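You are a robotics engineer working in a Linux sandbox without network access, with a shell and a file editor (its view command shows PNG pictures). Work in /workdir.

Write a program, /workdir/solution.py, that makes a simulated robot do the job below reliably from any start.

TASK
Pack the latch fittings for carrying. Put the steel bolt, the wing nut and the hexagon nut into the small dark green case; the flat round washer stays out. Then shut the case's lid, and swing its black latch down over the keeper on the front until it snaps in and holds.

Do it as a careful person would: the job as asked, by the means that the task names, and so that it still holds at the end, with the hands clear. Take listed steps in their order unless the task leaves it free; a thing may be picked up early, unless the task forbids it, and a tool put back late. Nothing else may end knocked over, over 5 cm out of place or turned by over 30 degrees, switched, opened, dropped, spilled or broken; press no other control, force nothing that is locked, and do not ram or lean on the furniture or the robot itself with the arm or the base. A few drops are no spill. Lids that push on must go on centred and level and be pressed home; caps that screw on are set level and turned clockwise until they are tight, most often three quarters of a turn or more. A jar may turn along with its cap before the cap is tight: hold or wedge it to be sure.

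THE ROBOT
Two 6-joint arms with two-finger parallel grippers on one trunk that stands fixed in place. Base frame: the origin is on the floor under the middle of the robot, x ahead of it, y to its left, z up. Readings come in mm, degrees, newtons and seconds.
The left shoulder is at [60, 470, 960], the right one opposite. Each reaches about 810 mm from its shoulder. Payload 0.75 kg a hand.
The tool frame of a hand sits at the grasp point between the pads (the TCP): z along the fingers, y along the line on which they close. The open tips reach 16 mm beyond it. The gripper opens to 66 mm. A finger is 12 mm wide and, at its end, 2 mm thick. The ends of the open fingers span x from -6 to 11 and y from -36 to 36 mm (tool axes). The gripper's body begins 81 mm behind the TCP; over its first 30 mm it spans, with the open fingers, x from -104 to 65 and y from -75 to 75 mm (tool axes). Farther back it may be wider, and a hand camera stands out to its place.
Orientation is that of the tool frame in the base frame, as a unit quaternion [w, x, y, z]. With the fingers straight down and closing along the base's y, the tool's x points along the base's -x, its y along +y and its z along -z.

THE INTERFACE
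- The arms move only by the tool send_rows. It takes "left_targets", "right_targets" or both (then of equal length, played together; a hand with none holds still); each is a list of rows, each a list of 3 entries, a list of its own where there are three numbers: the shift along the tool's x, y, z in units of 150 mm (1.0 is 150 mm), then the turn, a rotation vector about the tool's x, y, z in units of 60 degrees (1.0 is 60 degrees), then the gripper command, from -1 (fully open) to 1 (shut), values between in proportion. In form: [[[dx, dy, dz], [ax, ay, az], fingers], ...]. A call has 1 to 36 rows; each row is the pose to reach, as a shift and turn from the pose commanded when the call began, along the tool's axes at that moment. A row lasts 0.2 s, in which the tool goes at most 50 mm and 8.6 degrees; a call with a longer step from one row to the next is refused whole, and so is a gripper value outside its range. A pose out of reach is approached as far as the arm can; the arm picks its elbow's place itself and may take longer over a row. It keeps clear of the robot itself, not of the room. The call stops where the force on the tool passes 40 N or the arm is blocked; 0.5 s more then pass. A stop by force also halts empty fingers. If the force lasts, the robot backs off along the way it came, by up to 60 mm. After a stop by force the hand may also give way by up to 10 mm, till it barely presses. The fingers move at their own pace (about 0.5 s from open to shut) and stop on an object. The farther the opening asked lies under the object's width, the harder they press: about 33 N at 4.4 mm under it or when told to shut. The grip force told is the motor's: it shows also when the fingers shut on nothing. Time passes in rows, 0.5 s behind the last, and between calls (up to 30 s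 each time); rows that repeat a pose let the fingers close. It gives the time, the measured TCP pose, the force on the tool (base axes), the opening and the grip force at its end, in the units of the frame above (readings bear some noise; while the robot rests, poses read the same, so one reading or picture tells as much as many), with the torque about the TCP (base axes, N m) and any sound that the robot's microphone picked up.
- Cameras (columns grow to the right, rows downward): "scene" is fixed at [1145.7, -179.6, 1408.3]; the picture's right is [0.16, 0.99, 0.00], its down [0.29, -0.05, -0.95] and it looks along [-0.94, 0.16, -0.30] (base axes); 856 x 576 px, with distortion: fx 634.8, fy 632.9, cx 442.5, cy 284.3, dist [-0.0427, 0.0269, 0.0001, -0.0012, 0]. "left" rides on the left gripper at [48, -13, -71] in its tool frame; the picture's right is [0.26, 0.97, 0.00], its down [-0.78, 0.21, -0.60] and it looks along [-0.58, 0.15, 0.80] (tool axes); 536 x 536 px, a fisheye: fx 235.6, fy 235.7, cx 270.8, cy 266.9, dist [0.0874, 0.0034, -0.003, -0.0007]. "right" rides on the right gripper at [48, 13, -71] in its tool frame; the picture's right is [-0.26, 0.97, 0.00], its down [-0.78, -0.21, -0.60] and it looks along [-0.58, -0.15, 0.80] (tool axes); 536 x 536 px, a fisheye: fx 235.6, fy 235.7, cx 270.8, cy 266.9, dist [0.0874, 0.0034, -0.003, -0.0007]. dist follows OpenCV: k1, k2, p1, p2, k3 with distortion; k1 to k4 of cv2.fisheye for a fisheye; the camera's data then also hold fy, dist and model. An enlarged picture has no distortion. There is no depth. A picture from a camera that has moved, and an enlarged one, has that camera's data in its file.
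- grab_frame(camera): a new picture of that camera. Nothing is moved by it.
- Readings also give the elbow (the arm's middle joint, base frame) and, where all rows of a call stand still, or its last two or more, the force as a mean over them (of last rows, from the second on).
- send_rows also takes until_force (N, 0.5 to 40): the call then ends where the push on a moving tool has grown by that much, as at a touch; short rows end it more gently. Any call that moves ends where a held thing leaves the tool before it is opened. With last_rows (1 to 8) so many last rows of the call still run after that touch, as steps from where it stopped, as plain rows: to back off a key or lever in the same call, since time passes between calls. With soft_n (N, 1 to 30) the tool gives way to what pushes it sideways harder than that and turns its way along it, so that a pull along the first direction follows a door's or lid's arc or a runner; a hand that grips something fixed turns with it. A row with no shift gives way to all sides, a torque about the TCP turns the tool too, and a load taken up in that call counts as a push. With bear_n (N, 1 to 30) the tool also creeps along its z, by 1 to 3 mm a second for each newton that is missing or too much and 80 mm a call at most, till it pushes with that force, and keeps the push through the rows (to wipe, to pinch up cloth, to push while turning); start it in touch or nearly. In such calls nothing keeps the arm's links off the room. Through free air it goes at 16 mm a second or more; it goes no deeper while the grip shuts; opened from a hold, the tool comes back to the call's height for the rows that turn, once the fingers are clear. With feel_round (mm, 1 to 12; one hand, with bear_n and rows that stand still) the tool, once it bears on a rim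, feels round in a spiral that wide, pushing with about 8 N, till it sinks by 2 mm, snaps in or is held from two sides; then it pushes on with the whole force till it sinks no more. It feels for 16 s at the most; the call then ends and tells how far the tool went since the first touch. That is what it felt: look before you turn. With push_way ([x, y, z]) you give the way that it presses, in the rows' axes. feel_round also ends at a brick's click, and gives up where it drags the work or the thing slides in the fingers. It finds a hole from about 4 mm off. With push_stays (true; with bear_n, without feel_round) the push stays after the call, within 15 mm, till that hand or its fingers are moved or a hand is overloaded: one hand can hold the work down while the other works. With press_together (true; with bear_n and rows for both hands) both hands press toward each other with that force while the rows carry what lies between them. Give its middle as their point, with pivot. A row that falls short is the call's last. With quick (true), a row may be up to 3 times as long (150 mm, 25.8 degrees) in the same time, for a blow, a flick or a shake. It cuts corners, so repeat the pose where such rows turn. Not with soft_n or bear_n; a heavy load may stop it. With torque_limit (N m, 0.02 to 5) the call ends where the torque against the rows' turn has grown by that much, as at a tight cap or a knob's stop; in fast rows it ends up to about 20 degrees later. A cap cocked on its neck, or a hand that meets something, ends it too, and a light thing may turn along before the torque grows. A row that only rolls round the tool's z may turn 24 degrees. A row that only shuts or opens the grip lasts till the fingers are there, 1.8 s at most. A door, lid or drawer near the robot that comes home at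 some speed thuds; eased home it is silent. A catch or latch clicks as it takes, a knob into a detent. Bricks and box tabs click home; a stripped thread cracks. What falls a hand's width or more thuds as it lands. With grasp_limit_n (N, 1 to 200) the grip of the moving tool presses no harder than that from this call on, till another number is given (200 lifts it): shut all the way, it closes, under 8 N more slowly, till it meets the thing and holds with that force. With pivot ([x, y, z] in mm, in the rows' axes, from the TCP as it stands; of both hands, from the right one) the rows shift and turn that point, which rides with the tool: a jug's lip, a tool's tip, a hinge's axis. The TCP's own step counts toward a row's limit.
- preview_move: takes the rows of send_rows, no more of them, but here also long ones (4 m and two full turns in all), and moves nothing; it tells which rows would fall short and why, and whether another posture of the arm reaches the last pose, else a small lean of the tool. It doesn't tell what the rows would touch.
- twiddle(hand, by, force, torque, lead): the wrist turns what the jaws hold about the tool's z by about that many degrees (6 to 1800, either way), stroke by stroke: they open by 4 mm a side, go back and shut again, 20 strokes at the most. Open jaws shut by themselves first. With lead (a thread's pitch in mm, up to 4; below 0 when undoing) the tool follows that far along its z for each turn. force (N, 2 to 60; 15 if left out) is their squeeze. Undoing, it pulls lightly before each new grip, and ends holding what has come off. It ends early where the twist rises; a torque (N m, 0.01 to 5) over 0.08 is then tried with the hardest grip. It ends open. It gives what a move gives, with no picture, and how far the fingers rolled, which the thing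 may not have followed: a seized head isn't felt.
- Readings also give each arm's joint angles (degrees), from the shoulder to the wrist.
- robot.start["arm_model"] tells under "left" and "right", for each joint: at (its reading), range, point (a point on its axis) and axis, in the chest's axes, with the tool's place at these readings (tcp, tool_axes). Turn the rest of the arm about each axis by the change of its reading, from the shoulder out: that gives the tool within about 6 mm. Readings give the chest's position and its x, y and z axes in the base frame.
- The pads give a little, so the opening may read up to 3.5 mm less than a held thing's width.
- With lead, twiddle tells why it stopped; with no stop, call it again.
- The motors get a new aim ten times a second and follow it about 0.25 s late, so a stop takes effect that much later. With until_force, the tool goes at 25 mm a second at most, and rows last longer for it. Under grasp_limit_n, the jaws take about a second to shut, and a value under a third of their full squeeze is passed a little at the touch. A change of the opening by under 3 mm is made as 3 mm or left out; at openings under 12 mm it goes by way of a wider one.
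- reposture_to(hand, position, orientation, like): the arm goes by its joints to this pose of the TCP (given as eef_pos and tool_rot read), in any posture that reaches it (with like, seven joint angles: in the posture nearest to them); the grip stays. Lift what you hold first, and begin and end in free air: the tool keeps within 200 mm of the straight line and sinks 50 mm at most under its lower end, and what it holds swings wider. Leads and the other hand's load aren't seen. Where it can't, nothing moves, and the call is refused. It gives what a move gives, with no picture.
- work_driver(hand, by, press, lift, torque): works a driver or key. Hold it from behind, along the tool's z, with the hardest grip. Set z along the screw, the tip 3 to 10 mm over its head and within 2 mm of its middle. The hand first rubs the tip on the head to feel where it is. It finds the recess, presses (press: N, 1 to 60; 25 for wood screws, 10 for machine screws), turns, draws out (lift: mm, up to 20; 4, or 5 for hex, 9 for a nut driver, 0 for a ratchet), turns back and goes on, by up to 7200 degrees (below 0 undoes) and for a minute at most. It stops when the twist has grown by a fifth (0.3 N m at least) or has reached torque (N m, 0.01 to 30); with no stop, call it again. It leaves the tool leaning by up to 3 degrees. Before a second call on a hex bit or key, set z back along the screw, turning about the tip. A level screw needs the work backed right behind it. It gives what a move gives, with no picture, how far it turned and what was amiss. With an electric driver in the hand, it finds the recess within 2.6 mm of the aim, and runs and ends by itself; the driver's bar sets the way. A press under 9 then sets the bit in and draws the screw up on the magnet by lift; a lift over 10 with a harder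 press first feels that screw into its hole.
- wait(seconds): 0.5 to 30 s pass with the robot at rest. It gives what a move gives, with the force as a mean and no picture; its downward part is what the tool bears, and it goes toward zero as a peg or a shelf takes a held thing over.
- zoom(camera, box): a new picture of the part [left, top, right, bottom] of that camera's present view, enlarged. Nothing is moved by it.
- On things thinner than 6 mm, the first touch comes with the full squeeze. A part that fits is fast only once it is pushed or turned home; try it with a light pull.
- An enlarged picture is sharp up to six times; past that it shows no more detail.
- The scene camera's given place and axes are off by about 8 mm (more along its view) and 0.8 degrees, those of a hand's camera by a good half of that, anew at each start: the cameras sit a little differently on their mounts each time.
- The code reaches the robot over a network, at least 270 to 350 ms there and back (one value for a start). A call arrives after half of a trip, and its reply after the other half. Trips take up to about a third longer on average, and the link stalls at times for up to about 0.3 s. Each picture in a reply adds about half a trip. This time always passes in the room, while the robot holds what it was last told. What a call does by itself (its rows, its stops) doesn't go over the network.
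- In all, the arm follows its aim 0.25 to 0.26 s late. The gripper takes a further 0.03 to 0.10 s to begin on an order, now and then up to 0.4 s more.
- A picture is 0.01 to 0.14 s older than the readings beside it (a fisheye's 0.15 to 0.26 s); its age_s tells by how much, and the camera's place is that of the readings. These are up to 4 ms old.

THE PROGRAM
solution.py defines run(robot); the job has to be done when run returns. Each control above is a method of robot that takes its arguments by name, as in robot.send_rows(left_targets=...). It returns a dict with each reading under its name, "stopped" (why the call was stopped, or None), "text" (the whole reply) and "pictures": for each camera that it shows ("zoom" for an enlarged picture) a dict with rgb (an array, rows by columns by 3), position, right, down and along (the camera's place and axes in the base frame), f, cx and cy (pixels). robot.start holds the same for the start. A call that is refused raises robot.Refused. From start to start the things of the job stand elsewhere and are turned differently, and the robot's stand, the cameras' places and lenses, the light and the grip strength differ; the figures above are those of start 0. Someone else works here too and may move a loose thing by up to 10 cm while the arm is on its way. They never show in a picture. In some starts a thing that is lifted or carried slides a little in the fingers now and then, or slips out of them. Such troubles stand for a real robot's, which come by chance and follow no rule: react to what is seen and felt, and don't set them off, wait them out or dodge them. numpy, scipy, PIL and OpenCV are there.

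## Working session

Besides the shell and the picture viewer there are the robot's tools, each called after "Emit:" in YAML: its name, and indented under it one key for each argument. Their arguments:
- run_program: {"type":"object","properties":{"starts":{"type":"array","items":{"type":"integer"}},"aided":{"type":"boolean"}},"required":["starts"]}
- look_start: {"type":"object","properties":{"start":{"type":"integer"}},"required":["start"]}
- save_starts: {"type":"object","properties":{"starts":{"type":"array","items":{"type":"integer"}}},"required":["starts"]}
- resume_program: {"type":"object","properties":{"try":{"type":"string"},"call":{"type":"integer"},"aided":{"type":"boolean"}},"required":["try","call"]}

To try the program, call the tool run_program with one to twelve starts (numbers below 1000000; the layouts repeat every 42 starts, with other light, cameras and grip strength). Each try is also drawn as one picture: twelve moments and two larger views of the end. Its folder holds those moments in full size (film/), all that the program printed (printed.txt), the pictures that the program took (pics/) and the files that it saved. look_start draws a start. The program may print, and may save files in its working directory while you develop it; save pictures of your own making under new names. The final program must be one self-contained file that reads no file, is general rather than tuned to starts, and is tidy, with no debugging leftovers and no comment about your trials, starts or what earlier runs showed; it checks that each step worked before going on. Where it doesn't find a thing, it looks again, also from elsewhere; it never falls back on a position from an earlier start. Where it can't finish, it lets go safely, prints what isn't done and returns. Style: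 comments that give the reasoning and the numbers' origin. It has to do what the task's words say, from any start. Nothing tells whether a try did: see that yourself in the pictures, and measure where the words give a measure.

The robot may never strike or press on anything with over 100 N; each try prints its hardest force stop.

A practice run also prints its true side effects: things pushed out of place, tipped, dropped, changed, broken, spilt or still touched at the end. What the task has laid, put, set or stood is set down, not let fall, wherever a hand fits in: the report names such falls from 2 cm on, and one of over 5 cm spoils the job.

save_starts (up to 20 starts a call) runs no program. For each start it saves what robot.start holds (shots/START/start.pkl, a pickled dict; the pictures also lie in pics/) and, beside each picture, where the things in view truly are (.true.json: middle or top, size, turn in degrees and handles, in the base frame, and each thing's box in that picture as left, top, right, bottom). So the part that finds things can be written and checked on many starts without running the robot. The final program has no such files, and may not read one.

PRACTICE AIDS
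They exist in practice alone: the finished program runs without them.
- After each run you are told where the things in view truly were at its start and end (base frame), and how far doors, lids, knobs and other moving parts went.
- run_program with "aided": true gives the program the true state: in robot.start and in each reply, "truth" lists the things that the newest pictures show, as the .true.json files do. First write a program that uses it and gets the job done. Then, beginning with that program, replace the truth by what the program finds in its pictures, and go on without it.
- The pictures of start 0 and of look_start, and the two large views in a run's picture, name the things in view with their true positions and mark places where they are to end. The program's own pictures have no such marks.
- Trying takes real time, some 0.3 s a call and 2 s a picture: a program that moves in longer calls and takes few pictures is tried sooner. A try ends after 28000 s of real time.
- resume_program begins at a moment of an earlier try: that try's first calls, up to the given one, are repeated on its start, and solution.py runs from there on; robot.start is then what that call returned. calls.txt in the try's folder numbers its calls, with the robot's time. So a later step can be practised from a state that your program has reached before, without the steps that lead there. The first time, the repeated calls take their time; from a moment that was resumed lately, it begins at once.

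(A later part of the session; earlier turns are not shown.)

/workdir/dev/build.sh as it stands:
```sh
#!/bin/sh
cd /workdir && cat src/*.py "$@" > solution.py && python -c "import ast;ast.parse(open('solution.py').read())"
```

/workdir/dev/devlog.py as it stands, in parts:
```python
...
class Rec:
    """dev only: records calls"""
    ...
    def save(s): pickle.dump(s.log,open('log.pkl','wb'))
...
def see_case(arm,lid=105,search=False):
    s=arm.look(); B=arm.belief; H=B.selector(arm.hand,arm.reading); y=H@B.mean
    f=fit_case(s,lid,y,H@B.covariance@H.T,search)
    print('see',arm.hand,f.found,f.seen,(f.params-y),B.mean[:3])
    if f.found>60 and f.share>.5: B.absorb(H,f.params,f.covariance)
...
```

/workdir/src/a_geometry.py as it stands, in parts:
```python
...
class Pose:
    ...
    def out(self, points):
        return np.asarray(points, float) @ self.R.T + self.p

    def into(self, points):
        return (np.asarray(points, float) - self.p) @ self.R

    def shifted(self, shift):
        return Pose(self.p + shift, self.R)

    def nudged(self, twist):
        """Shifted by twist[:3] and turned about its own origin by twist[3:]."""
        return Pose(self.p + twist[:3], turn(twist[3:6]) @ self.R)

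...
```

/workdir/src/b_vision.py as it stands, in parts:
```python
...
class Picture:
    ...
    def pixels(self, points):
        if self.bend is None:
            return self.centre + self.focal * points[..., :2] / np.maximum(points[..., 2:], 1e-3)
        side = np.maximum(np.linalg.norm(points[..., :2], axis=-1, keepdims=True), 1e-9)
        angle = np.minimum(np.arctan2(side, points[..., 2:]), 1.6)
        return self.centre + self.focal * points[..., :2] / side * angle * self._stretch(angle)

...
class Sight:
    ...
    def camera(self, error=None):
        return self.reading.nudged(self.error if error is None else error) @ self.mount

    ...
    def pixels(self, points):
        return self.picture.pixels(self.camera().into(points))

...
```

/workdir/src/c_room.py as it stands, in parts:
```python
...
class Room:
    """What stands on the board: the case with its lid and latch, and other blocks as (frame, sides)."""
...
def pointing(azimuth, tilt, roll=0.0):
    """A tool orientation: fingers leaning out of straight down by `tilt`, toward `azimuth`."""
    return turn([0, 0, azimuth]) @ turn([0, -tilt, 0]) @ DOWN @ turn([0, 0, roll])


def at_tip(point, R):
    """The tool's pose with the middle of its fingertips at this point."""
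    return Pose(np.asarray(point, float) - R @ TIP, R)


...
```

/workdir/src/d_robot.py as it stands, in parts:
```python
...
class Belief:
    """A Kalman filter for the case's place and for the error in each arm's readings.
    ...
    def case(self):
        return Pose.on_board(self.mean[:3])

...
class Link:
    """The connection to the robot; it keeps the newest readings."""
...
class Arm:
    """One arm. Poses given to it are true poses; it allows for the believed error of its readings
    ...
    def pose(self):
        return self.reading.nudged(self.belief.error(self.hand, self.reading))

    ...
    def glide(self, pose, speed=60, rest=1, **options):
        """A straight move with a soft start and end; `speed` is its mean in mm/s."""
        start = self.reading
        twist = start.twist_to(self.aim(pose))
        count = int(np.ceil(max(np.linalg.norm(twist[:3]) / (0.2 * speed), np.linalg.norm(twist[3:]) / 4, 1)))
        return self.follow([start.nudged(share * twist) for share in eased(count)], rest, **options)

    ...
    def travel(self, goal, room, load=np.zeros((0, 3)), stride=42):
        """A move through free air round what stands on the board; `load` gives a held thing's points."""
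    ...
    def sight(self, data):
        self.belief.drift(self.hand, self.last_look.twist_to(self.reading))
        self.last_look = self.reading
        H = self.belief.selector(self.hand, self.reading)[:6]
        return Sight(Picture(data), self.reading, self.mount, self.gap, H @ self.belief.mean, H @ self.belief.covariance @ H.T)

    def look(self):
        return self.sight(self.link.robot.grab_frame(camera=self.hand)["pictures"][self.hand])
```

Emit:
run_program:
  starts: [23]
  aided: true

```text
start 23: the program ran to its end; ended at 123 s after 64 calls; force stops 0; side effects: bit case was pushed out of place; bit case is still touched; bit case lid is still touched; picture: runs/015_start23/film.png
truly, at the start (base frame, mm): bolt middle [306.0, 244.0, 930.0], turned 66.0 degrees; small case middle [410.0, 49.0, 958.0], turned -92.0 degrees; wing nut middle [501.0, -112.0, 931.0], turned -122.0 degrees; nut middle [501.0, 167.0, 925.0], turned 30.0 degrees; small case lid middle [513.0, 46.0, 1054.0], turned to 105.0 degrees (shut 0.0, open 105.0); small case latch middle [531.0, 45.0, 1139.0], turned to 80.0 degrees (shut 0.0, open 80.0); glue spreader middle [575.0, 605.0, 1021.0], turned -65.0 degrees; used sanding disc middle [535.0, 455.0, 851.0], turned -90.0 degrees; grinder pad middle [535.0, 455.0, 844.0], turned to 0.0 degrees (shut 0.0, open 360.0); cut-off glue bottle middle [575.0, 605.0, 885.0], turned -90.0 degrees; washer middle [500.0, -160.0, 922.0], turned -90.0 degrees; laminate chip middle [390.0, -315.0, 751.0], turned -30.0 degrees; laminate chip middle [475.0, 535.0, 751.0], turned -65.0 degrees
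truly, at the end (base frame, mm): bolt middle [306.0, 244.0, 930.0], turned 66.0 degrees; small case middle [321.0, 89.0, 958.0], turned -37.0 degrees; wing nut middle [501.0, -112.0, 931.0], turned -122.0 degrees; nut middle [501.0, 167.0, 925.0], turned 30.0 degrees; small case lid middle [324.0, 93.0, 1015.0], turned to -0.0 degrees (shut 0.0, open 105.0); small case latch middle [279.0, 33.0, 988.0], turned to 5.8 degrees (shut 0.0, open 80.0); laminated sleeve middle [483.0, 27.0, 835.0], turned -86.0 degrees; washer middle [500.0, -160.0, 922.0], turned -90.0 degrees; used sanding disc middle [535.0, 455.0, 851.0], turned -90.0 degrees; flat file middle [605.0, 375.0, 752.0], turned 3.0 degrees
truly, parts that move: small case lid turns from 0 (shut) to 105 (open) degrees: 105 at the start, -0 to 105 on the way, -0 at the end; small case latch turns from 0 (shut) to 80 (open) degrees: 80 at the start, 4 to 80 on the way, 5.8 at the end; grinder pad turns from 0 (shut) to 360 (open) degrees: 0 at the start, 0 to 0 on the way, 0 at the end
-0.] case [428.0, 48.0, 958.0] yaw -92.0 tilt 0 lid -0.0 latch 5.7 [] 
     stop [107.5 -17.3  70.5] lead [-4.  1. 26.] F [ 23. -14.   2.] case [428.0, 48.0, 958.0] yaw -92.0 tilt 0 lid -0.0 latch 5.7 [] 
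push [-60.2  -3.7  46.2] lead [2. 3. 6.] F [ -8. -18.  -2.] case [432.0, 48.0, 958.0] yaw -92.0 tilt 0 lid -0.0 latch 5.7 [] 
push [-58.5  -2.2  45.8] lead [4. 1. 6.] F [-10. -18.  -0.] case [433.0, 48.0, 958.0] yaw -92.0 tilt 0 lid -0.0 latch 5.5 [] 
     stop [109.6 -15.1  70.4] lead [-3.  2. 24.] F [11. -7. -1.] case [435.0, 49.0, 958.0] yaw -91.0 tilt 0 lid -0.0 latch 5.6 [] 
push [-55.2  -2.2  45. ] lead [5. 1. 7.] F [-10. -17.  -0.] case [436.0, 49.0, 958.0] yaw -90.0 tilt 0 lid -0.0 latch 5.4 [] 
push [-53.4  -0.9  45.1] lead [ 7. -0.  7.] F [-10. -17.  -1.] case [438.0, 50.0, 958.0] yaw -89.0 tilt 0 lid -0.0 latch 5.3 [] 
     stop [112.4 -15.5  73.3] lead [-7. -5.  4.] F [-19.  15.  -5.] case [440.0, 47.0, 959.0] yaw -89.0 tilt 1 lid -0.0 latch 5.4 [] 
push [-52.2   0.4  45.9] lead [10. -2.  6.] F [-10. -13.   0.] case [440.0, 47.0, 959.0] yaw -89.0 tilt 1 lid -0.0 latch 5.2 [] 
push [-51.3   2.5  44.9] lead [13. -4.  7.] F [-13. -18.  -1.] case [440.0, 47.0, 959.0] yaw -89.0 tilt 1 lid -0.0 latch 5.0 [] 
     stop [113.  -14.7  72.3] lead [-13.  -6.  17.] F [ 31. -14.   7.] case [440.0, 47.0, 959.0] yaw -89.0 tilt 1 lid -0.0 latch 4.9 [] 
push [-51.4   5.4  44.6] lead [17. -7.  7.] F [-16. -18.   0.] case [440.0, 47.0, 959.0] yaw -89.0 tilt 1 lid -0.0 latch 4.7 [] 
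push [-50.8   6.8  43.8] lead [20. -8.  8.] F [-19. -19.   1.] case [440.0, 47.0, 959.0] yaw -89.0 tilt 1 lid -0.0 latch 4.3 [] 
     stop [111.5 -13.5  72.6] lead [-16.  -8.  14.] F [ 33. -16.   6.] case [440.0, 45.0, 959.0] yaw -86.0 tilt 1 lid -0.0 latch 4.3 [] 
push [-48.2   7.2  43.3] lead [21. -9.  9.] F [-21. -22.  -1.] case [441.0, 46.0, 959.0] yaw -86.0 tilt 1 lid -0.0 latch 4.2 [] 
push [-47.4   8.   43.3] lead [ 25. -10.   9.] F [-22. -20.  -1.] case [441.0, 47.0, 959.0] yaw -86.0 tilt 1 lid -0.0 latch 4.1 [] 
     stop [113.9 -11.   72.2] lead [-22. -16.  -6.] F [30. -8. 14.] case [442.0, 47.0, 959.0] yaw -86.0 tilt 0 lid -0.0 latch 4.0 [] 
back [-125.6    0.2   43.5] lead [-2. -3. 23.] F [ 5. 20. -2.] case [425.0, 38.0, 958.0] yaw -88.0 tilt 0 lid -0.0 latch 5.8 [] 
free [99.9 -1.  47.6] lead [-1.  2. 16.] F [ 15. -11.   3.] case [425.0, 38.0, 958.0] yaw -88.0 tilt 0 lid -0.0 latch 5.8 [] 
see left 10 215 [ 6.  -1.7  3.4 -0.2 -0.5  0.3 -0.1  0.1  0.1] [419.2  43.9  -3. ]
```

```bash
cd /workdir && head -20 runs/015_start23/printed.txt | cut -c1-200
```

```text
mount [-3.3 -5.2 -3.1 -0.1 -0.4  0.1] 0.9945054945054945
see right 359 419 [  1.7  -0.1  -0.2  -0.4  -1.3   0.6 -30.5  50.4  -4.5] [450.   0.   0.]
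mount [ 3.7 -0.9 -2.6 -0.  -0.2  0.1] 1.0
see left 397 419 [-3.1 -0.2 18.1 -2.4 -2.4 -2.2 -6.4 -1.   1.5] [419.5  50.4  -4.5]
[18, 23, 29, 22, 12] [63, 64, 48, 30]
see left 187 285 [ 11.9  -1.7 -19.1   0.7   0.2   2.2   6.   -6.2  -0.5] [413.1  49.4  -3. ]
at [119.5  -0.9 230.2] lead [-0.  1.  6.] F [-15.   6.  -5.] case [410.0, 49.0, 958.0] yaw -92.0 tilt 0 lid 105.0 latch 80.0 [] 
shut [-92.1   0.4  73.1] lead [-3.  0. -1.] F [ 2. -2.  7.] case [410.0, 49.0, 958.0] yaw -92.0 tilt 0 lid -0.0 latch 74.1 [] 
out [-122.3   72.3   93.6] lead [-2.  2.  8.] F [  9. -10.  -4.] case [410.0, 49.0, 958.0] yaw -92.0 tilt 0 lid -0.0 latch 70.2 [] 
see left 106 145 [-4.5  3.3 -2.   1.2  0.4  0.3 -0.9  0.1  0.4] [419.   43.2  -3.5]
backstop -10 108
see left 8 100 [10.8  2.5  5.7 -0.2 -0.1  0.4 -0.4  2.3 -0.2] [418.2  43.3  -3.1]
stop [108.1 -16.6  69.8] lead [-4.  0. 28.] F [ 27. -16.   4.] case [410.0, 49.0, 958.0] yaw -92.0 tilt 0 lid -0.0 latch 70.2 [] 
push 30 50
see right 167 237 [ 1.1  3.4 -1.3 -0.2 -0.1  0.5  1.   0.6  0.1] [418.2  43.3  -3.1]
above [-99.6   0.7 105.8] lead [ 0.  0. 29.] F [-2. -2. -8.] case [410.0, 49.0, 958.0] yaw -92.0 tilt 0 lid -0.0 latch 70.2 [] 
down [-79.4   0.2  50.5] lead [ 1. -1.  1.] F [-1. -2.  4.] case [412.0, 49.0, 958.0] yaw -92.0 tilt 0 lid -0.0 latch 5.7 [] 
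push [-76.2  -1.3  49.9] lead [2. 1. 2.] F [-2. -4.  4.] case [415.0, 49.0, 958.0] yaw -92.0 tilt 0 lid 0.0 latch 5.7 [] 
push [-71.6  -2.7  46.9] lead [2. 2. 5.] F [ -6. -13.   1.] case [420.0, 49.0, 958.0] yaw -92.0 tilt 0 lid -0.0 latch 5.7 [] 
     stop [107.9 -16.9  69.9] lead [-4.  0. 27.] F [15. -9. -0.] case [420.0, 49.0, 958.0] yaw -92.0 tilt 0 lid -0.0 latch 5.7 [] 
```

```bash
cd /workdir && cat runs/015_start23/calls.txt | sed -n 18,34p | tr '\n' ';'; python - <<'EOF'
import pickle
L=pickle.load(open('/workdir/runs/015_start23/log.pkl','rb'))
k=0
for n,kw,o in L[1:]:
    k+=1
    t=[x for x in o.get('truth',[]) if 'latch' in x['name']]
    if 14<k<36: print(k,n,list(kw)[0],t[0]['now'] if t else '',end=' | ')
EOF
cat >> dev/devlog.py <<'EOF'
def resumed(robot):
    r=Rec(robot); r.start=dict(robot.start); r.start['pictures']={}
    for h in ('left','right','scene'): r.start['pictures'].update(r.grab_frame(camera=h)['pictures'])
    return r
EOF
```

```text
18 53.6 s send_rows;19 54.0 s grab_frame;20 61.1 s send_rows;21 61.5 s grab_frame;22 63.5 s send_rows;23 64.8 s send_rows;24 65.1 s grab_frame;25 71.4 s send_rows;26 71.7 s grab_frame;27 74.2 s send_rows;28 75.5 s send_rows;29 76.7 s send_rows;30 78.0 s send_rows;31 78.4 s zoom;32 83.6 s send_rows;33 84.0 s zoom;34 85.4 s send_rows;15 send_rows left_targets 80.0 | 16 send_rows left_targets 79.9 | 17 send_rows left_targets 74.1 | 18 send_rows left_targets 70.2 | 19 grab_frame camera 70.2 | 20 send_rows left_targets 70.2 | 21 grab_frame camera 70.2 | 22 send_rows left_targets 70.2 | 23 send_rows left_targets 70.2 | 24 grab_frame camera 70.2 | 25 send_rows right_targets 70.2 | 26 grab_frame camera 70.2 | 27 send_rows right_targets 70.2 | 28 send_rows right_targets 70.2 | 29 send_rows right_targets 70.2 | 30 send_rows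 right_targets 70.2 | 31 zoom camera 70.2 | 32 send_rows right_targets 5.7 | 33 zoom camera 5.7 | 34 send_rows right_targets 5.7 | 35 send_rows right_targets 5.7 | 
```

```bash
cd /workdir && cat > dev/exp8.py <<'EOF'
def run(robot):
    robot=resumed(robot); link=Link(robot); B=Belief(); O=Arm(link,B,'right'); O.opening=0; O.command_known=False
    O.mount=O.mount.nudged(np.array([-3.3,-5.2,-3.1,-0.1,-0.4,0.1]))
    B.mean[:3]=[420,45,-3]; B.covariance[:3,:3]=np.diag([100,100,9.])
    room=lambda: Room(B.case,0,6)
    O.glide(O.pose.shifted([-50,0,30])); O.opening=66
    G=lambda p,az,t: B.case@at_tip(p,pointing(az,t))
    O.travel(G([-130,-80,90],40,40),room()); see_case(O,0)
    def zh(A,pt,half):
        s=A.look(); u=s.pixels(B.case.out(pt)); robot.zoom(camera=A.hand,box=[int(u[0]-half),int(u[1]-half),int(u[0]+half),int(u[1]+half)])
    for p,az,t in (([-85,-105,42],88,54),([-120,-60,36],60,52),([-130,-10,34],25,52)):
        O.travel(G(p,az,t),room()); see_case(O,0); zh(O,[-62,0,64],45); print(B.case.into(O.sight(robot.log[-2][2]['pictures']['right']).camera().p))
    robot.save()
EOF
dev/build.sh dev/devlog.py dev/exp8.py
```

```text
(no output)
```

Emit:
resume_program:
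  try: "runs/015_start23"
  call: 32
  aided: true

```text
start 23: the program ran to its end; ended at 106 s after 18 calls; force stops 0; side effects: none; picture: runs/016_start23/film.png
truly, at the start (base frame, mm): bolt middle [306.0, 244.0, 930.0], turned 66.0 degrees; small case middle [410.0, 49.0, 958.0], turned -92.0 degrees; wing nut middle [501.0, -112.0, 931.0], turned -122.0 degrees; nut middle [501.0, 167.0, 925.0], turned 30.0 degrees; small case lid middle [513.0, 46.0, 1054.0], turned to 105.0 degrees (shut 0.0, open 105.0); small case latch middle [531.0, 45.0, 1139.0], turned to 80.0 degrees (shut 0.0, open 80.0); glue spreader middle [575.0, 605.0, 1021.0], turned -65.0 degrees; used sanding disc middle [535.0, 455.0, 851.0], turned -90.0 degrees; grinder pad middle [535.0, 455.0, 844.0], turned to 0.0 degrees (shut 0.0, open 360.0); cut-off glue bottle middle [575.0, 605.0, 885.0], turned -90.0 degrees; washer middle [500.0, -160.0, 922.0], turned -90.0 degrees; laminate chip middle [390.0, -315.0, 751.0], turned -30.0 degrees; laminate chip middle [475.0, 535.0, 751.0], turned -65.0 degrees
truly, at the end (base frame, mm): bolt middle [306.0, 244.0, 930.0], turned 66.0 degrees; small case middle [412.0, 49.0, 958.0], turned -92.0 degrees; wing nut middle [501.0, -112.0, 931.0], turned -122.0 degrees; nut middle [501.0, 167.0, 925.0], turned 30.0 degrees; small case lid middle [417.0, 49.0, 1015.0], turned to -0.0 degrees (shut 0.0, open 105.0); small case latch middle [342.0, 52.0, 988.0], turned to 5.7 degrees (shut 0.0, open 80.0); laminated sleeve middle [483.0, 27.0, 835.0], turned -86.0 degrees; washer middle [500.0, -160.0, 922.0], turned -90.0 degrees; flat file middle [605.0, 375.0, 752.0], turned 3.0 degrees
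truly, parts that move: small case lid turns from 0 (shut) to 105 (open) degrees: 105 at the start, -0 to 105 on the way, -0 at the end; small case latch turns from 0 (shut) to 80 (open) degrees: 80 at the start, 5.7 to 80 on the way, 5.7 at the end; grinder pad turns from 0 (shut) to 360 (open) degrees: 0 at the start, 0 to 0 on the way, 0 at the end
see right 80 190 [ 1.2 -3.6  4.2 -2.1 -1.6  1.4  1.7  0.5  0. ] [420.  45.  -3.]
see right 105 224 [ 2.9 -3.3  0.5 -1.4 -1.8  0.5 -1.5  2.5 -0.4] [420.  45.  -3.]
[ -97.1 -202.3   62. ]
see right 119 172 [ 1.  -1.5  2.1 -1.2 -0.9  0.8 -1.3  0.8 -1.8] [420.  45.  -3.]
[-171.2 -149.3   62.9]
see right 93 133 [ 2.1  2.2 -2.2 -0.2  0.3  1.2 -1.5  2.   0.9] [418.7  45.8  -4.8]
[-218.2  -42.4   55. ]
```

```bash
cd /workdir && ls && ls runs | tail -5 && ls runs/016_start23/pics && wc -l src/*.py dev/*.py
```

```text
dev
pics
runs
shots
solution.py
src
start0
014_start101
014_start102
014_start103
015_start23
016_start23
045_left.json
045_left.png
046_right.json
046_right.png
047_scene.json
047_scene.png
050_right.json
050_right.png
053_right.json
053_right.png
054_right.json
054_right.png
055_zoom.json
055_zoom.png
058_right.json
058_right.png
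059_right.json
059_right.png
060_zoom.json
060_zoom.png
062_right.json
062_right.png
063_right.json
063_right.png
065_zoom.json
065_zoom.png
  226 src/a_geometry.py
  216 src/b_vision.py
  137 src/c_room.py
  183 src/d_robot.py
   61 dev/armerr.py
   23 dev/armfit.py
   53 dev/base.py
   36 dev/devlog.py
   10 dev/exp1.py
   22 dev/exp2.py
   18 dev/exp3.py
   21 dev/exp4.py
   41 dev/exp5.py
   50 dev/exp6.py
   15 dev/exp7.py
   13 dev/exp8.py
   65 dev/fitcase.py
   51 dev/fitfinger.py
   85 dev/geo.py
   20 dev/grid.py
   20 dev/lag2.py
   29 dev/lag3.py
    8 dev/latchm.py
   14 dev/mont.py
   28 dev/t_case.py
   11 dev/t_lag.py
   12 dev/table.py
 1468 total
```

```bash
cd /workdir && cat src/a_geometry.py src/b_vision.py
```

```text
import cv2
import numpy as np
from scipy.spatial import ConvexHull
from scipy.spatial.transform import Rotation

# ---------------------------------------------------------------------------
# Frames and shapes. Lengths are in mm, angles in degrees.
# ---------------------------------------------------------------------------

BOARD_Z = 921.0     # top of the white work board; each look corrects the hand's height over it
UP = np.array([0.0, 0.0, 1.0])


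def turn(vector):
    return Rotation.from_rotvec(np.asarray(vector, float), degrees=True).as_matrix()


def turn_between(start, end):
    """The rotation vector (base axes) that takes one orientation to another."""
    return Rotation.from_matrix(end @ start.T).as_rotvec(degrees=True)


def unit(v):
    v = np.asarray(v, float)
    return v / (np.linalg.norm(v, axis=-1, keepdims=True) + 1e-12)


def wrap(angle, period=360.0):
    return (angle + period / 2) % period - period / 2


class Pose:
    """A rigid frame: origin p, axes R (as columns)."""

    def __init__(self, p, R):
        self.p, self.R = np.array(p, float), np.array(R, float)

    @staticmethod
    def on_board(place):
        """The frame of a thing that stands on the board at (x, y, yaw)."""
        return Pose([place[0], place[1], BOARD_Z], turn([0, 0, place[2]]))

    def __matmul__(self, other):
        return Pose(self.out(other.p), self.R @ other.R)

    def inverse(self):
        return Pose(-self.p @ self.R, self.R.T)

    def out(self, points):
        return np.asarray(points, float) @ self.R.T + self.p

    def into(self, points):
        return (np.asarray(points, float) - self.p) @ self.R

    def shifted(self, shift):
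        return Pose(self.p + shift, self.R)

    def nudged(self, twist):
        """Shifted by twist[:3] and turned about its own origin by twist[3:]."""
        return Pose(self.p + twist[:3], turn(twist[3:6]) @ self.R)

    def twist_to(self, other):
        return np.r_[other.p - self.p, turn_between(self.R, other.R)]


class Solid:
    """A convex piece of a model, able to tell its outline from any viewpoint."""

    def __init__(self, points):
        self.points = np.asarray(points, float)
        hull = ConvexHull(self.points)
        self.faces = hull.equations
        self.planes = np.unique(hull.equations.round(4), axis=0)
        edges = np.array([(corners[k - 1], corners[k - 2], i, j)
                          for i, (corners, beside) in enumerate(zip(hull.simplices, hull.neighbors))
                          for k, j in enumerate(beside)
                          if j > i and self.faces[i, :3] @ self.faces[j, :3] < 0.99999])
        self.ends, self.sides = self.points[edges[:, :2]], edges[:, 2:]

    def rim(self, eye, step):
        """Points on the outline, with the direction along it and the one out of the piece."""
        facing = self.faces[:, :3] @ eye + self.faces[:, 3] > 0
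        on_rim = facing[self.sides[:, 0]] != facing[self.sides[:, 1]]
        ends, sides = self.ends[on_rim], self.sides[on_rim]
        reach = np.r_[0, np.cumsum(np.linalg.norm(ends[:, 1] - ends[:, 0], axis=1))]
        at = np.arange(step / 2, reach[-1], step)
        edge = np.searchsorted(reach, at) - 1
        along = unit(ends[edge, 1] - ends[edge, 0])
        points = ends[edge, 0] + along * (at - reach[edge])[:, None]
        outward = unit(np.cross(along, points - eye))
        outward *= np.sign(np.sum(outward * self.faces[sides[edge], :3].sum(1), 1))[:, None]
        return points, along, outward

    def entry(self, eye, points):
        """Where the ray from the eye through each point enters the piece: 1 at the point, inf if it misses."""
        rate = (points - eye) @ self.planes[:, :3].T
        at = -(self.planes[:, :3] @ eye + self.planes[:, 3]) / np.where(np.abs(rate) < 1e-9, 1e-9, rate)
        enters = np.where(rate < 0, at, 0).max(1)
        return np.where(enters < np.where(rate >= 0, at, np.inf).min(1), enters, np.inf)


def first_entry(solids, eye, points):
    return np.min([np.full(len(points), np.inf)] + [s.entry(eye, points) for s in solids], axis=0)


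def outline(solids, eye, step):
    """The outline of several pieces together, as an array of (point, along, outward)."""
    pieces = []
    for solid in solids:
        rim = np.stack(solid.rim(eye, step), 1)
        others = [s for s in solids if s is not solid]
        pieces.append(rim[np.isinf(first_entry(others, eye, rim[:, 0] + 0.3 * step * rim[:, 2]))])
    return np.concatenate(pieces)


def box(x0, x1, y0, y1, z0, z1):
    return np.array([(x, y, z) for x in (x0, x1) for y in (y0, y1) for z in (z0, z1)], float)


def rounded_rectangle(x0, x1, half_width, radius, z):
    y = half_width - radius
    corners = ((x1 - radius, y, 0), (x0 + radius, y, 90), (x0 + radius, -y, 180), (x1 - radius, -y, 270))
    return [(cx + radius * np.cos(a), cy + radius * np.sin(a), z)
            for cx, cy, start in corners for a in np.radians(start + np.linspace(0, 90, 5))]


def shell(z_rim, z_end, taper, fillet):
    """One half of the case: a rounded tray that narrows from its rim to its closed end."""
    points = rounded_rectangle(-55.6, 65, 75.1, 14.5, z_rim)
    for a in np.radians([0, 30, 60, 90]):
        cut = fillet * (1 - np.cos(a))
        z = z_end + np.sign(z_rim - z_end) * fillet * (1 - np.sin(a))
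        points += rounded_rectangle(-55.6 + taper + cut, 65 - taper - cut, 75.1 - taper - cut, 14.5 - cut, z)
    return np.array(points)


# The case, measured on enlarged pictures. Its frame stands on the board under its middle, with x
# from the keeper to the hinge. Lid and latch are given as they lie when shut.
HINGE = np.array([69.0, 0.0, 76.0])
LATCH_PIVOT = np.array([-61.0, 0.0, 86.0])
LID_OPEN, LATCH_OPEN = 105.0, 80.0
RIM_Z, LID_TOP_Z, FLOOR_Z = 75.0, 101.0, 3.0
BODY = [Solid(p) for p in (
    shell(RIM_Z, 0, 5.3, 7.4),
    box(-65, -50, -63, 63, 64, RIM_Z),              # the keeper
    box(-43, 53, -77.6, 77.6, 63.5, RIM_Z),         # ledges along the sides
    box(-56, -50, 63, 67.5, 12, 62), box(-56, -50, -67.5, -63, 12, 62))]   # ribs on the front
LID = [shell(75.8, LID_TOP_Z, 6.6, 12), box(-64.6, -50, -21.5, 21.5, 81, 90)]
LATCH = [box(-71, -67.3, -16, 16, 43, 87.5), box(-67.3, -57.5, -16, 16, 56, 59)]


def lid_frame(lid):
    R = turn([0, lid, 0])
    return Pose(HINGE - R @ HINGE, R)


def latch_frame(lid, latch):
    R = turn([0, latch, 0])
    return lid_frame(lid) @ Pose(LATCH_PIVOT - R @ LATCH_PIVOT, R)


def case_solids(lid):
    return BODY + [Solid(lid_frame(lid).out(p)) for p in LID]


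def latch_solids(lid, latch):
    return [Solid(latch_frame(lid, latch).out(p)) for p in LATCH]


# A finger in the tool frame, measured on the hand cameras' pictures: sections (z, x from, x to,
# y from, y to), with y counted outward from the pad. The middle of the tips lies beside the TCP.
FINGER = np.array([(16, -0.1, 9.8, 0.2, 1.9), (-24, -14, 18.5, 3.6, 19.3), (-54, -26, 27, 4, 27), (-70, -26, 24, 4, 27)])
TIP = np.array([4.9, 0.0, 16.0])
FULL_GAP = 66.0


def finger_solids(gap, sections):
    return [Solid([(x, side * (gap / 2 + y), z) for z, x0, x1, y0, y1 in sections for x in (x0, x1) for y in (y0, y1)])
            for side in (1, -1)]


# ---------------------------------------------------------------------------
# The arms: links of 306, 300 and 200 mm with a spherical wrist, as in the robot's arm model.
# Joint angles are counted as for the right arm; the third, fixed joint is left out.
# ---------------------------------------------------------------------------

SHOULDER = {"left": np.array([60.0, 470.0, 960.0]), "right": np.array([60.0, -470.0, 960.0])}
UPPER_ARM, FOREARM, WRIST_TO_TCP = np.array([60.0, 0.0, 300.0]), 300.0, 200.0
TOOL_ON_WRIST = np.array([[0.0, 0, 1], [0, 1, 0], [-1, 0, 0]])


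def forward(hand, q):
    """The tool's pose, and the axis and a point of each joint."""
    p, R, axes, points = SHOULDER[hand], np.eye(3), [], []
    links = ((2, q[0], 0), (1, q[1], UPPER_ARM), (1, q[2] - 90, [FOREARM, 0, 0]),
             (0, q[3], 0), (1, q[4], 0), (0, q[5], [WRIST_TO_TCP, 0, 0]))
    for axis, angle, link in links:
        axes.append(R[:, axis])
        points.append(p)
        R = R @ turn(np.eye(3)[axis] * angle)
        p = p + R @ (np.zeros(3) + link)
    return Pose(p, R @ TOOL_ON_WRIST), np.array(axes), np.array(points)


def inverse(hand, pose):
    """Joint angles for a pose (elbow up, wrist bent down), and the reach that is left over."""
    wrist = pose.p - WRIST_TO_TCP * pose.R[:, 2] - SHOULDER[hand]
    upper, span = np.linalg.norm(UPPER_ARM), np.linalg.norm(wrist)
    spare = upper + FOREARM - span
    span = min(span, upper + FOREARM - 1e-3)
    rise = np.degrees(np.arctan2(wrist[2], np.hypot(wrist[0], wrist[1])))
    at_shoulder = np.degrees(np.arccos(np.clip((upper ** 2 + span ** 2 - FOREARM ** 2) / (2 * upper * span), -1, 1)))
    at_wrist = np.degrees(np.arccos(np.clip((FOREARM ** 2 + span ** 2 - upper ** 2) / (2 * FOREARM * span), -1, 1)))
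    q0 = np.degrees(np.arctan2(wrist[1], wrist[0]))
    q1 = np.degrees(np.arctan2(UPPER_ARM[2], UPPER_ARM[0])) - rise - at_shoulder
    forearm_dip = at_wrist - rise
    M = (turn([0, 0, q0]) @ turn([0, forearm_dip, 0])).T @ pose.R @ TOOL_ON_WRIST.T
    wrist_angles = np.degrees([np.arctan2(M[1, 0], -M[2, 0]), np.arccos(np.clip(M[0, 0], -1, 1)),
                               np.arctan2(M[0, 1], M[0, 2])])
    return np.r_[q0, q1, forearm_dip - q1 + 90, wrist_angles], spare


def joint_jacobian(hand, q):
    """How a degree at each joint shifts (mm) and turns (degrees) the tool."""
    tool, axes, points = forward(hand, q)
    return np.r_[np.radians(np.cross(axes, tool.p - points)).T, axes.T]


# ---------------------------------------------------------------------------
# Pictures, and fitting a model's edges to them
# ---------------------------------------------------------------------------

class Picture:
    """A hand camera's picture (fisheye, or an enlarged part without distortion), in the camera's frame."""

    def __init__(self, data):
        self.rgb = np.asarray(data["rgb"], np.float32)
        self.focal = np.array([data["f"], data.get("fy", data["f"])], float)
        self.centre = np.array([data["cx"], data["cy"]], float)
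        self.bend = np.array(data["dist"], float) if data.get("model") == "fisheye" else None
        axes = np.array([data["right"], data["down"], data["along"]], float).T
        self.told = Pose(data["position"], Rotation.from_matrix(axes).as_matrix())
        self.size = np.array(self.rgb.shape[1::-1])

    def _stretch(self, angle):
        return 1 + sum(k * angle ** (2 * i + 2) for i, k in enumerate(self.bend))

    def pixels(self, points):
        if self.bend is None:
            return self.centre + self.focal * points[..., :2] / np.maximum(points[..., 2:], 1e-3)
        side = np.maximum(np.linalg.norm(points[..., :2], axis=-1, keepdims=True), 1e-9)
        angle = np.minimum(np.arctan2(side, points[..., 2:]), 1.6)
        return self.centre + self.focal * points[..., :2] / side * angle * self._stretch(angle)

    def rays(self, pixels):
        xy = (np.asarray(pixels, float) - self.centre) / self.focal
        if self.bend is None:
            return unit(np.concatenate([xy, np.ones_like(xy[..., :1])], -1))
        angle = radius = np.maximum(np.linalg.norm(xy, axis=-1, keepdims=True), 1e-9)
        for _ in range(8):
            angle = radius / self._stretch(angle)
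        return np.concatenate([xy / radius * np.sin(angle), np.cos(angle)], -1)

    def shows(self, pixels, border=4):
        inside = np.all((pixels > border) & (pixels < self.size - 1 - border), axis=-1)
        if self.bend is not None:       # the fisheye's round image ends 1.21 focal lengths from its middle
            inside &= np.linalg.norm(pixels - self.centre, axis=-1) < 1.21 * self.focal[0] - border
        return inside


def sample(image, pixels):
    pixels = np.asarray(pixels, np.float32)
    rows = pixels.reshape(-1, pixels.shape[-2], 2)
    values = cv2.remap(image, rows, None, cv2.INTER_LINEAR, borderMode=cv2.BORDER_REPLICATE)
    return values.reshape(pixels.shape[:-1] + image.shape[2:])


def blurred(image, sigma):
    return cv2.GaussianBlur(image, (0, 0), sigma)


def drawn(picture, view, edges):
    """Pixels of edge points and their outward directions; `view` takes the model into the camera's frame."""
    at = picture.pixels(view.out(edges[:, 0]))
    along = unit(picture.pixels(view.out(edges[:, 0] + 0.1 * edges[:, 1])) - at)
    normal = along[:, ::-1] * [1, -1]
    outward = picture.pixels(view.out(edges[:, 0] + 0.1 * edges[:, 2])) - at
    return at, normal * np.sign(np.sum(normal * outward, 1))[:, None]


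class Fit:
    """Fits parameters so that a model's edges lie on a picture's edges, within a Gaussian prior.

    view_of(params) is the model's frame as the camera sees it, edges_of(params) gives its visible
    edges, and strength(pixels, normals) tells how much a place looks like such an edge (over 1: it
    does). The search across each edge narrows through `reaches` (pixels).
    """

    def __init__(self, picture, view_of, edges_of, strength, prior, covariance, start, reaches):
        self.params = np.array(start, float)
        self.covariance, self.found, self.seen = covariance, 0, 0
        weight = np.linalg.inv(covariance)
        for reach in reaches:
            edges = edges_of(self.params)
            if len(edges) < 10:
                self.found = 0
                return
            at, normal = drawn(picture, view_of(self.params), edges)
            steps = np.linspace(-reach, reach, 8 * int(np.ceil(min(reach, 6))) + 1)
            score = strength(at[:, None] + steps[:, None] * normal[:, None], normal[:, None])
            best = (score * (1 - 0.4 * (steps / reach) ** 2)).argmax(1)
            miss = steps[best]
            visible = picture.shows(at)
            usable = visible & (score.max(1) > 1) & (np.abs(miss) < reach)
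            slope = np.stack([np.sum((picture.pixels(view_of(self.params + d).out(edges[:, 0])) - at) * normal, 1)
                              for d in 0.01 * np.eye(len(prior))], 1) / 0.01
            # Neighbouring edge points err together, so all of them count as about 40 measurements.
            trust = min(1.0, 40 / max(usable.sum(), 1)) / (0.25 * reach) ** 2
            change = np.zeros(len(prior))
            for _ in range(4):
                w = trust * usable / (1 + ((miss - slope @ change) / (0.4 * reach)) ** 2) ** 2
                self.covariance = np.linalg.inv(weight + slope.T @ (slope * w[:, None]))
                change = self.covariance @ (slope.T @ (w * miss) + weight @ (prior - self.params))
            self.params += change
            self.pixels = at
            self.on_edge = usable & (np.abs(miss - slope @ change) < 0.5 * reach)
            self.found, self.seen = int(self.on_edge.sum()), int(visible.sum())
        self.surprise = float((self.params - prior) @ weight @ (self.params - prior))

    @property
    def share(self):
        return self.found / max(self.seen, 1)


def grid(*axes):
    return np.stack(np.meshgrid(*axes, indexing="ij"), -1).reshape(-1, len(axes))


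def fit_mount(picture, mount, gap):
    """The camera's true seat on the hand, from the outline of the dark fingertips before something pale."""
    gray = blurred(picture.rgb.mean(2), 0.7)
    tips = finger_solids(gap, FINGER[:2])

    def edges_of(params):
        edges = outline(tips, mount.p + params[:3], 1.0)
        return edges[edges[:, 0, 2] > -20]      # not the cut end of the model

    def strength(at, normal):
        return (sample(gray, at + normal) - sample(gray, at - normal)) / 15

    shifts = grid(*[np.arange(-14, 14.1, step) for step in (1, 1, 2)])
    edges = edges_of(np.zeros(6))[::3]
    inside, outside = (sample(np.log(gray + 15), picture.pixels(mount.into(edges[:, 0] + d * edges[:, 2] - shifts[:, None])))
                       for d in (-1.2, 1.2))
    start = np.r_[shifts[np.clip(outside - inside, -0.5, 0.5).sum(1).argmax()], 0, 0, 0]
    spread = np.array([4, 4, 4, 0.3, 0.3, 0.3])     # the mounting tolerance that the robot's data sheet gives
    return Fit(picture, lambda params: mount.nudged(params).inverse(), edges_of, strength,
               np.zeros(6), np.diag(spread ** 2), start, (6, 4, 3, 2, 2))


class Sight:
    """A picture with the hand's reading and what is believed about that reading's error."""

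    def __init__(self, picture, reading, mount, gap, error, covariance):
        self.picture, self.reading, self.mount = picture, reading, mount
        self.error, self.covariance = error, covariance
        self.fingers = finger_solids(gap, FINGER + [0, -1.5, 1.5, -1.5, 1.5]) + [Solid(box(-30, 30, -80, 80, -110, -64))]

    def camera(self, error=None):
        return self.reading.nudged(self.error if error is None else error) @ self.mount

    def view(self, params):
        """params: the reading's error (6), then a thing's place on the board (3)."""
        return self.camera(params[:6]).inverse() @ Pose.on_board(params[6:9])

    def past_fingers(self, points):
        """Which points (camera frame) the hand itself doesn't hide."""
        return first_entry(self.fingers, self.mount.p, self.mount.out(points)) > 1

    def board_points(self, pixels, height=0.0):
        camera = self.camera()
        rays = self.picture.rays(pixels) @ camera.R.T
        return camera.p + rays * (camera.p[2] - BOARD_Z - height) / np.maximum(-rays[..., 2:], 0.02)

    def pixels(self, points):
        return self.picture.pixels(self.camera().into(points))

    def board_colour(self):
        """The colour that the white board has in this picture."""
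        points = self.camera().into(grid(np.arange(280, 660, 12), np.arange(-220, 260, 12), [BOARD_Z]))
        at = self.picture.pixels(points)
        at = at[self.picture.shows(at)]
        colours = sample(self.picture.rgb, at) if len(at) > 20 else self.picture.rgb[::8, ::8].reshape(-1, 3)
        level = colours.sum(1)
        return np.median(colours[level >= np.percentile(level, 60)], 0)

    def greenness(self):
        """1 on the case's blue-green, 0 on greys and wood, whatever the camera's colour cast."""
        white = self.board_colour()
        r, g, b = np.moveaxis(blurred(self.picture.rgb, 0.9) * white.mean() / white + 4, 2, 0)
        return np.clip((np.minimum(g, 1.15 * b) / r - 1.15) / 0.25, 0, 1).astype(np.float32)


def case_starts(sight, green, solids, around, yaws, reach):
    """The likeliest places of the case near a guess: green inside its outline and none outside."""
    soft = blurred(green, 2.5)
    shifts = grid(*[np.arange(-reach, reach + 1, 6)] * 2, [0])
    found = []
    for yaw in yaws:
        frame = Pose.on_board([*around, yaw])
        edges = outline(solids, frame.into(sight.camera().p), 10)
        inside, outside = (sight.pixels(frame.out(edges[:, 0] + d * edges[:, 2]) + shifts[:, None]) for d in (-7, 7))
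        score = ((sample(soft, inside) - sample(soft, outside)) * sight.picture.shows(inside)).sum(1)
        found.append((score.max(), [*(around + shifts[score.argmax(), :2]), yaw]))
    return [place for _, place in sorted(found, reverse=True)[:2]]


def fit_case(sight, lid, prior, covariance, search):
    """The best fit of the case's outline, near the prior or (with search) at any green patch."""
    picture, solids = sight.picture, case_solids(lid)
    green, tone = sight.greenness(), np.sqrt(blurred(picture.rgb, 0.6))

    def edges_of(params):
        view = sight.view(params)
        edges = outline(solids, view.inverse().p, 3.0)
        return edges[sight.past_fingers(view.out(edges[:, 0]))]

    def strength(at, normal):
        ends_here = np.clip(sample(green, at - 2.5 * normal) - sample(green, at + 2.5 * normal), 0, 0.6)
        return 5 * ends_here * np.linalg.norm(sample(tone, at + 0.75 * normal) - sample(tone, at - 0.75 * normal), axis=-1)

    if search:
        joined = cv2.morphologyEx((green > 0.6).astype(np.uint8), cv2.MORPH_OPEN, np.ones((5, 5)))
        count, _, stats, middles = cv2.connectedComponentsWithStats(cv2.dilate(joined, np.ones((9, 9))))
        patches = [i for i in 1 + np.argsort(-stats[1:, cv2.CC_STAT_AREA])[:3] if stats[i, cv2.CC_STAT_AREA] > 800]
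        starts = [place for i in patches for place in case_starts(
            sight, green, solids, sight.board_points(middles[i], RIM_Z)[:2] - [30, 0], np.arange(-40, 41, 8), 130)]
    else:
        starts = [prior[6:]] + case_starts(sight, green, solids, prior[6:8], [prior[8]], 24)
    fits = [Fit(picture, sight.view, edges_of, strength, prior, covariance, np.r_[prior[:6], start],
                (14, 10, 8, 6, 4, 3, 2, 2)) for start in starts]
    return max(fits, key=lambda fit: fit.found, default=None)
```

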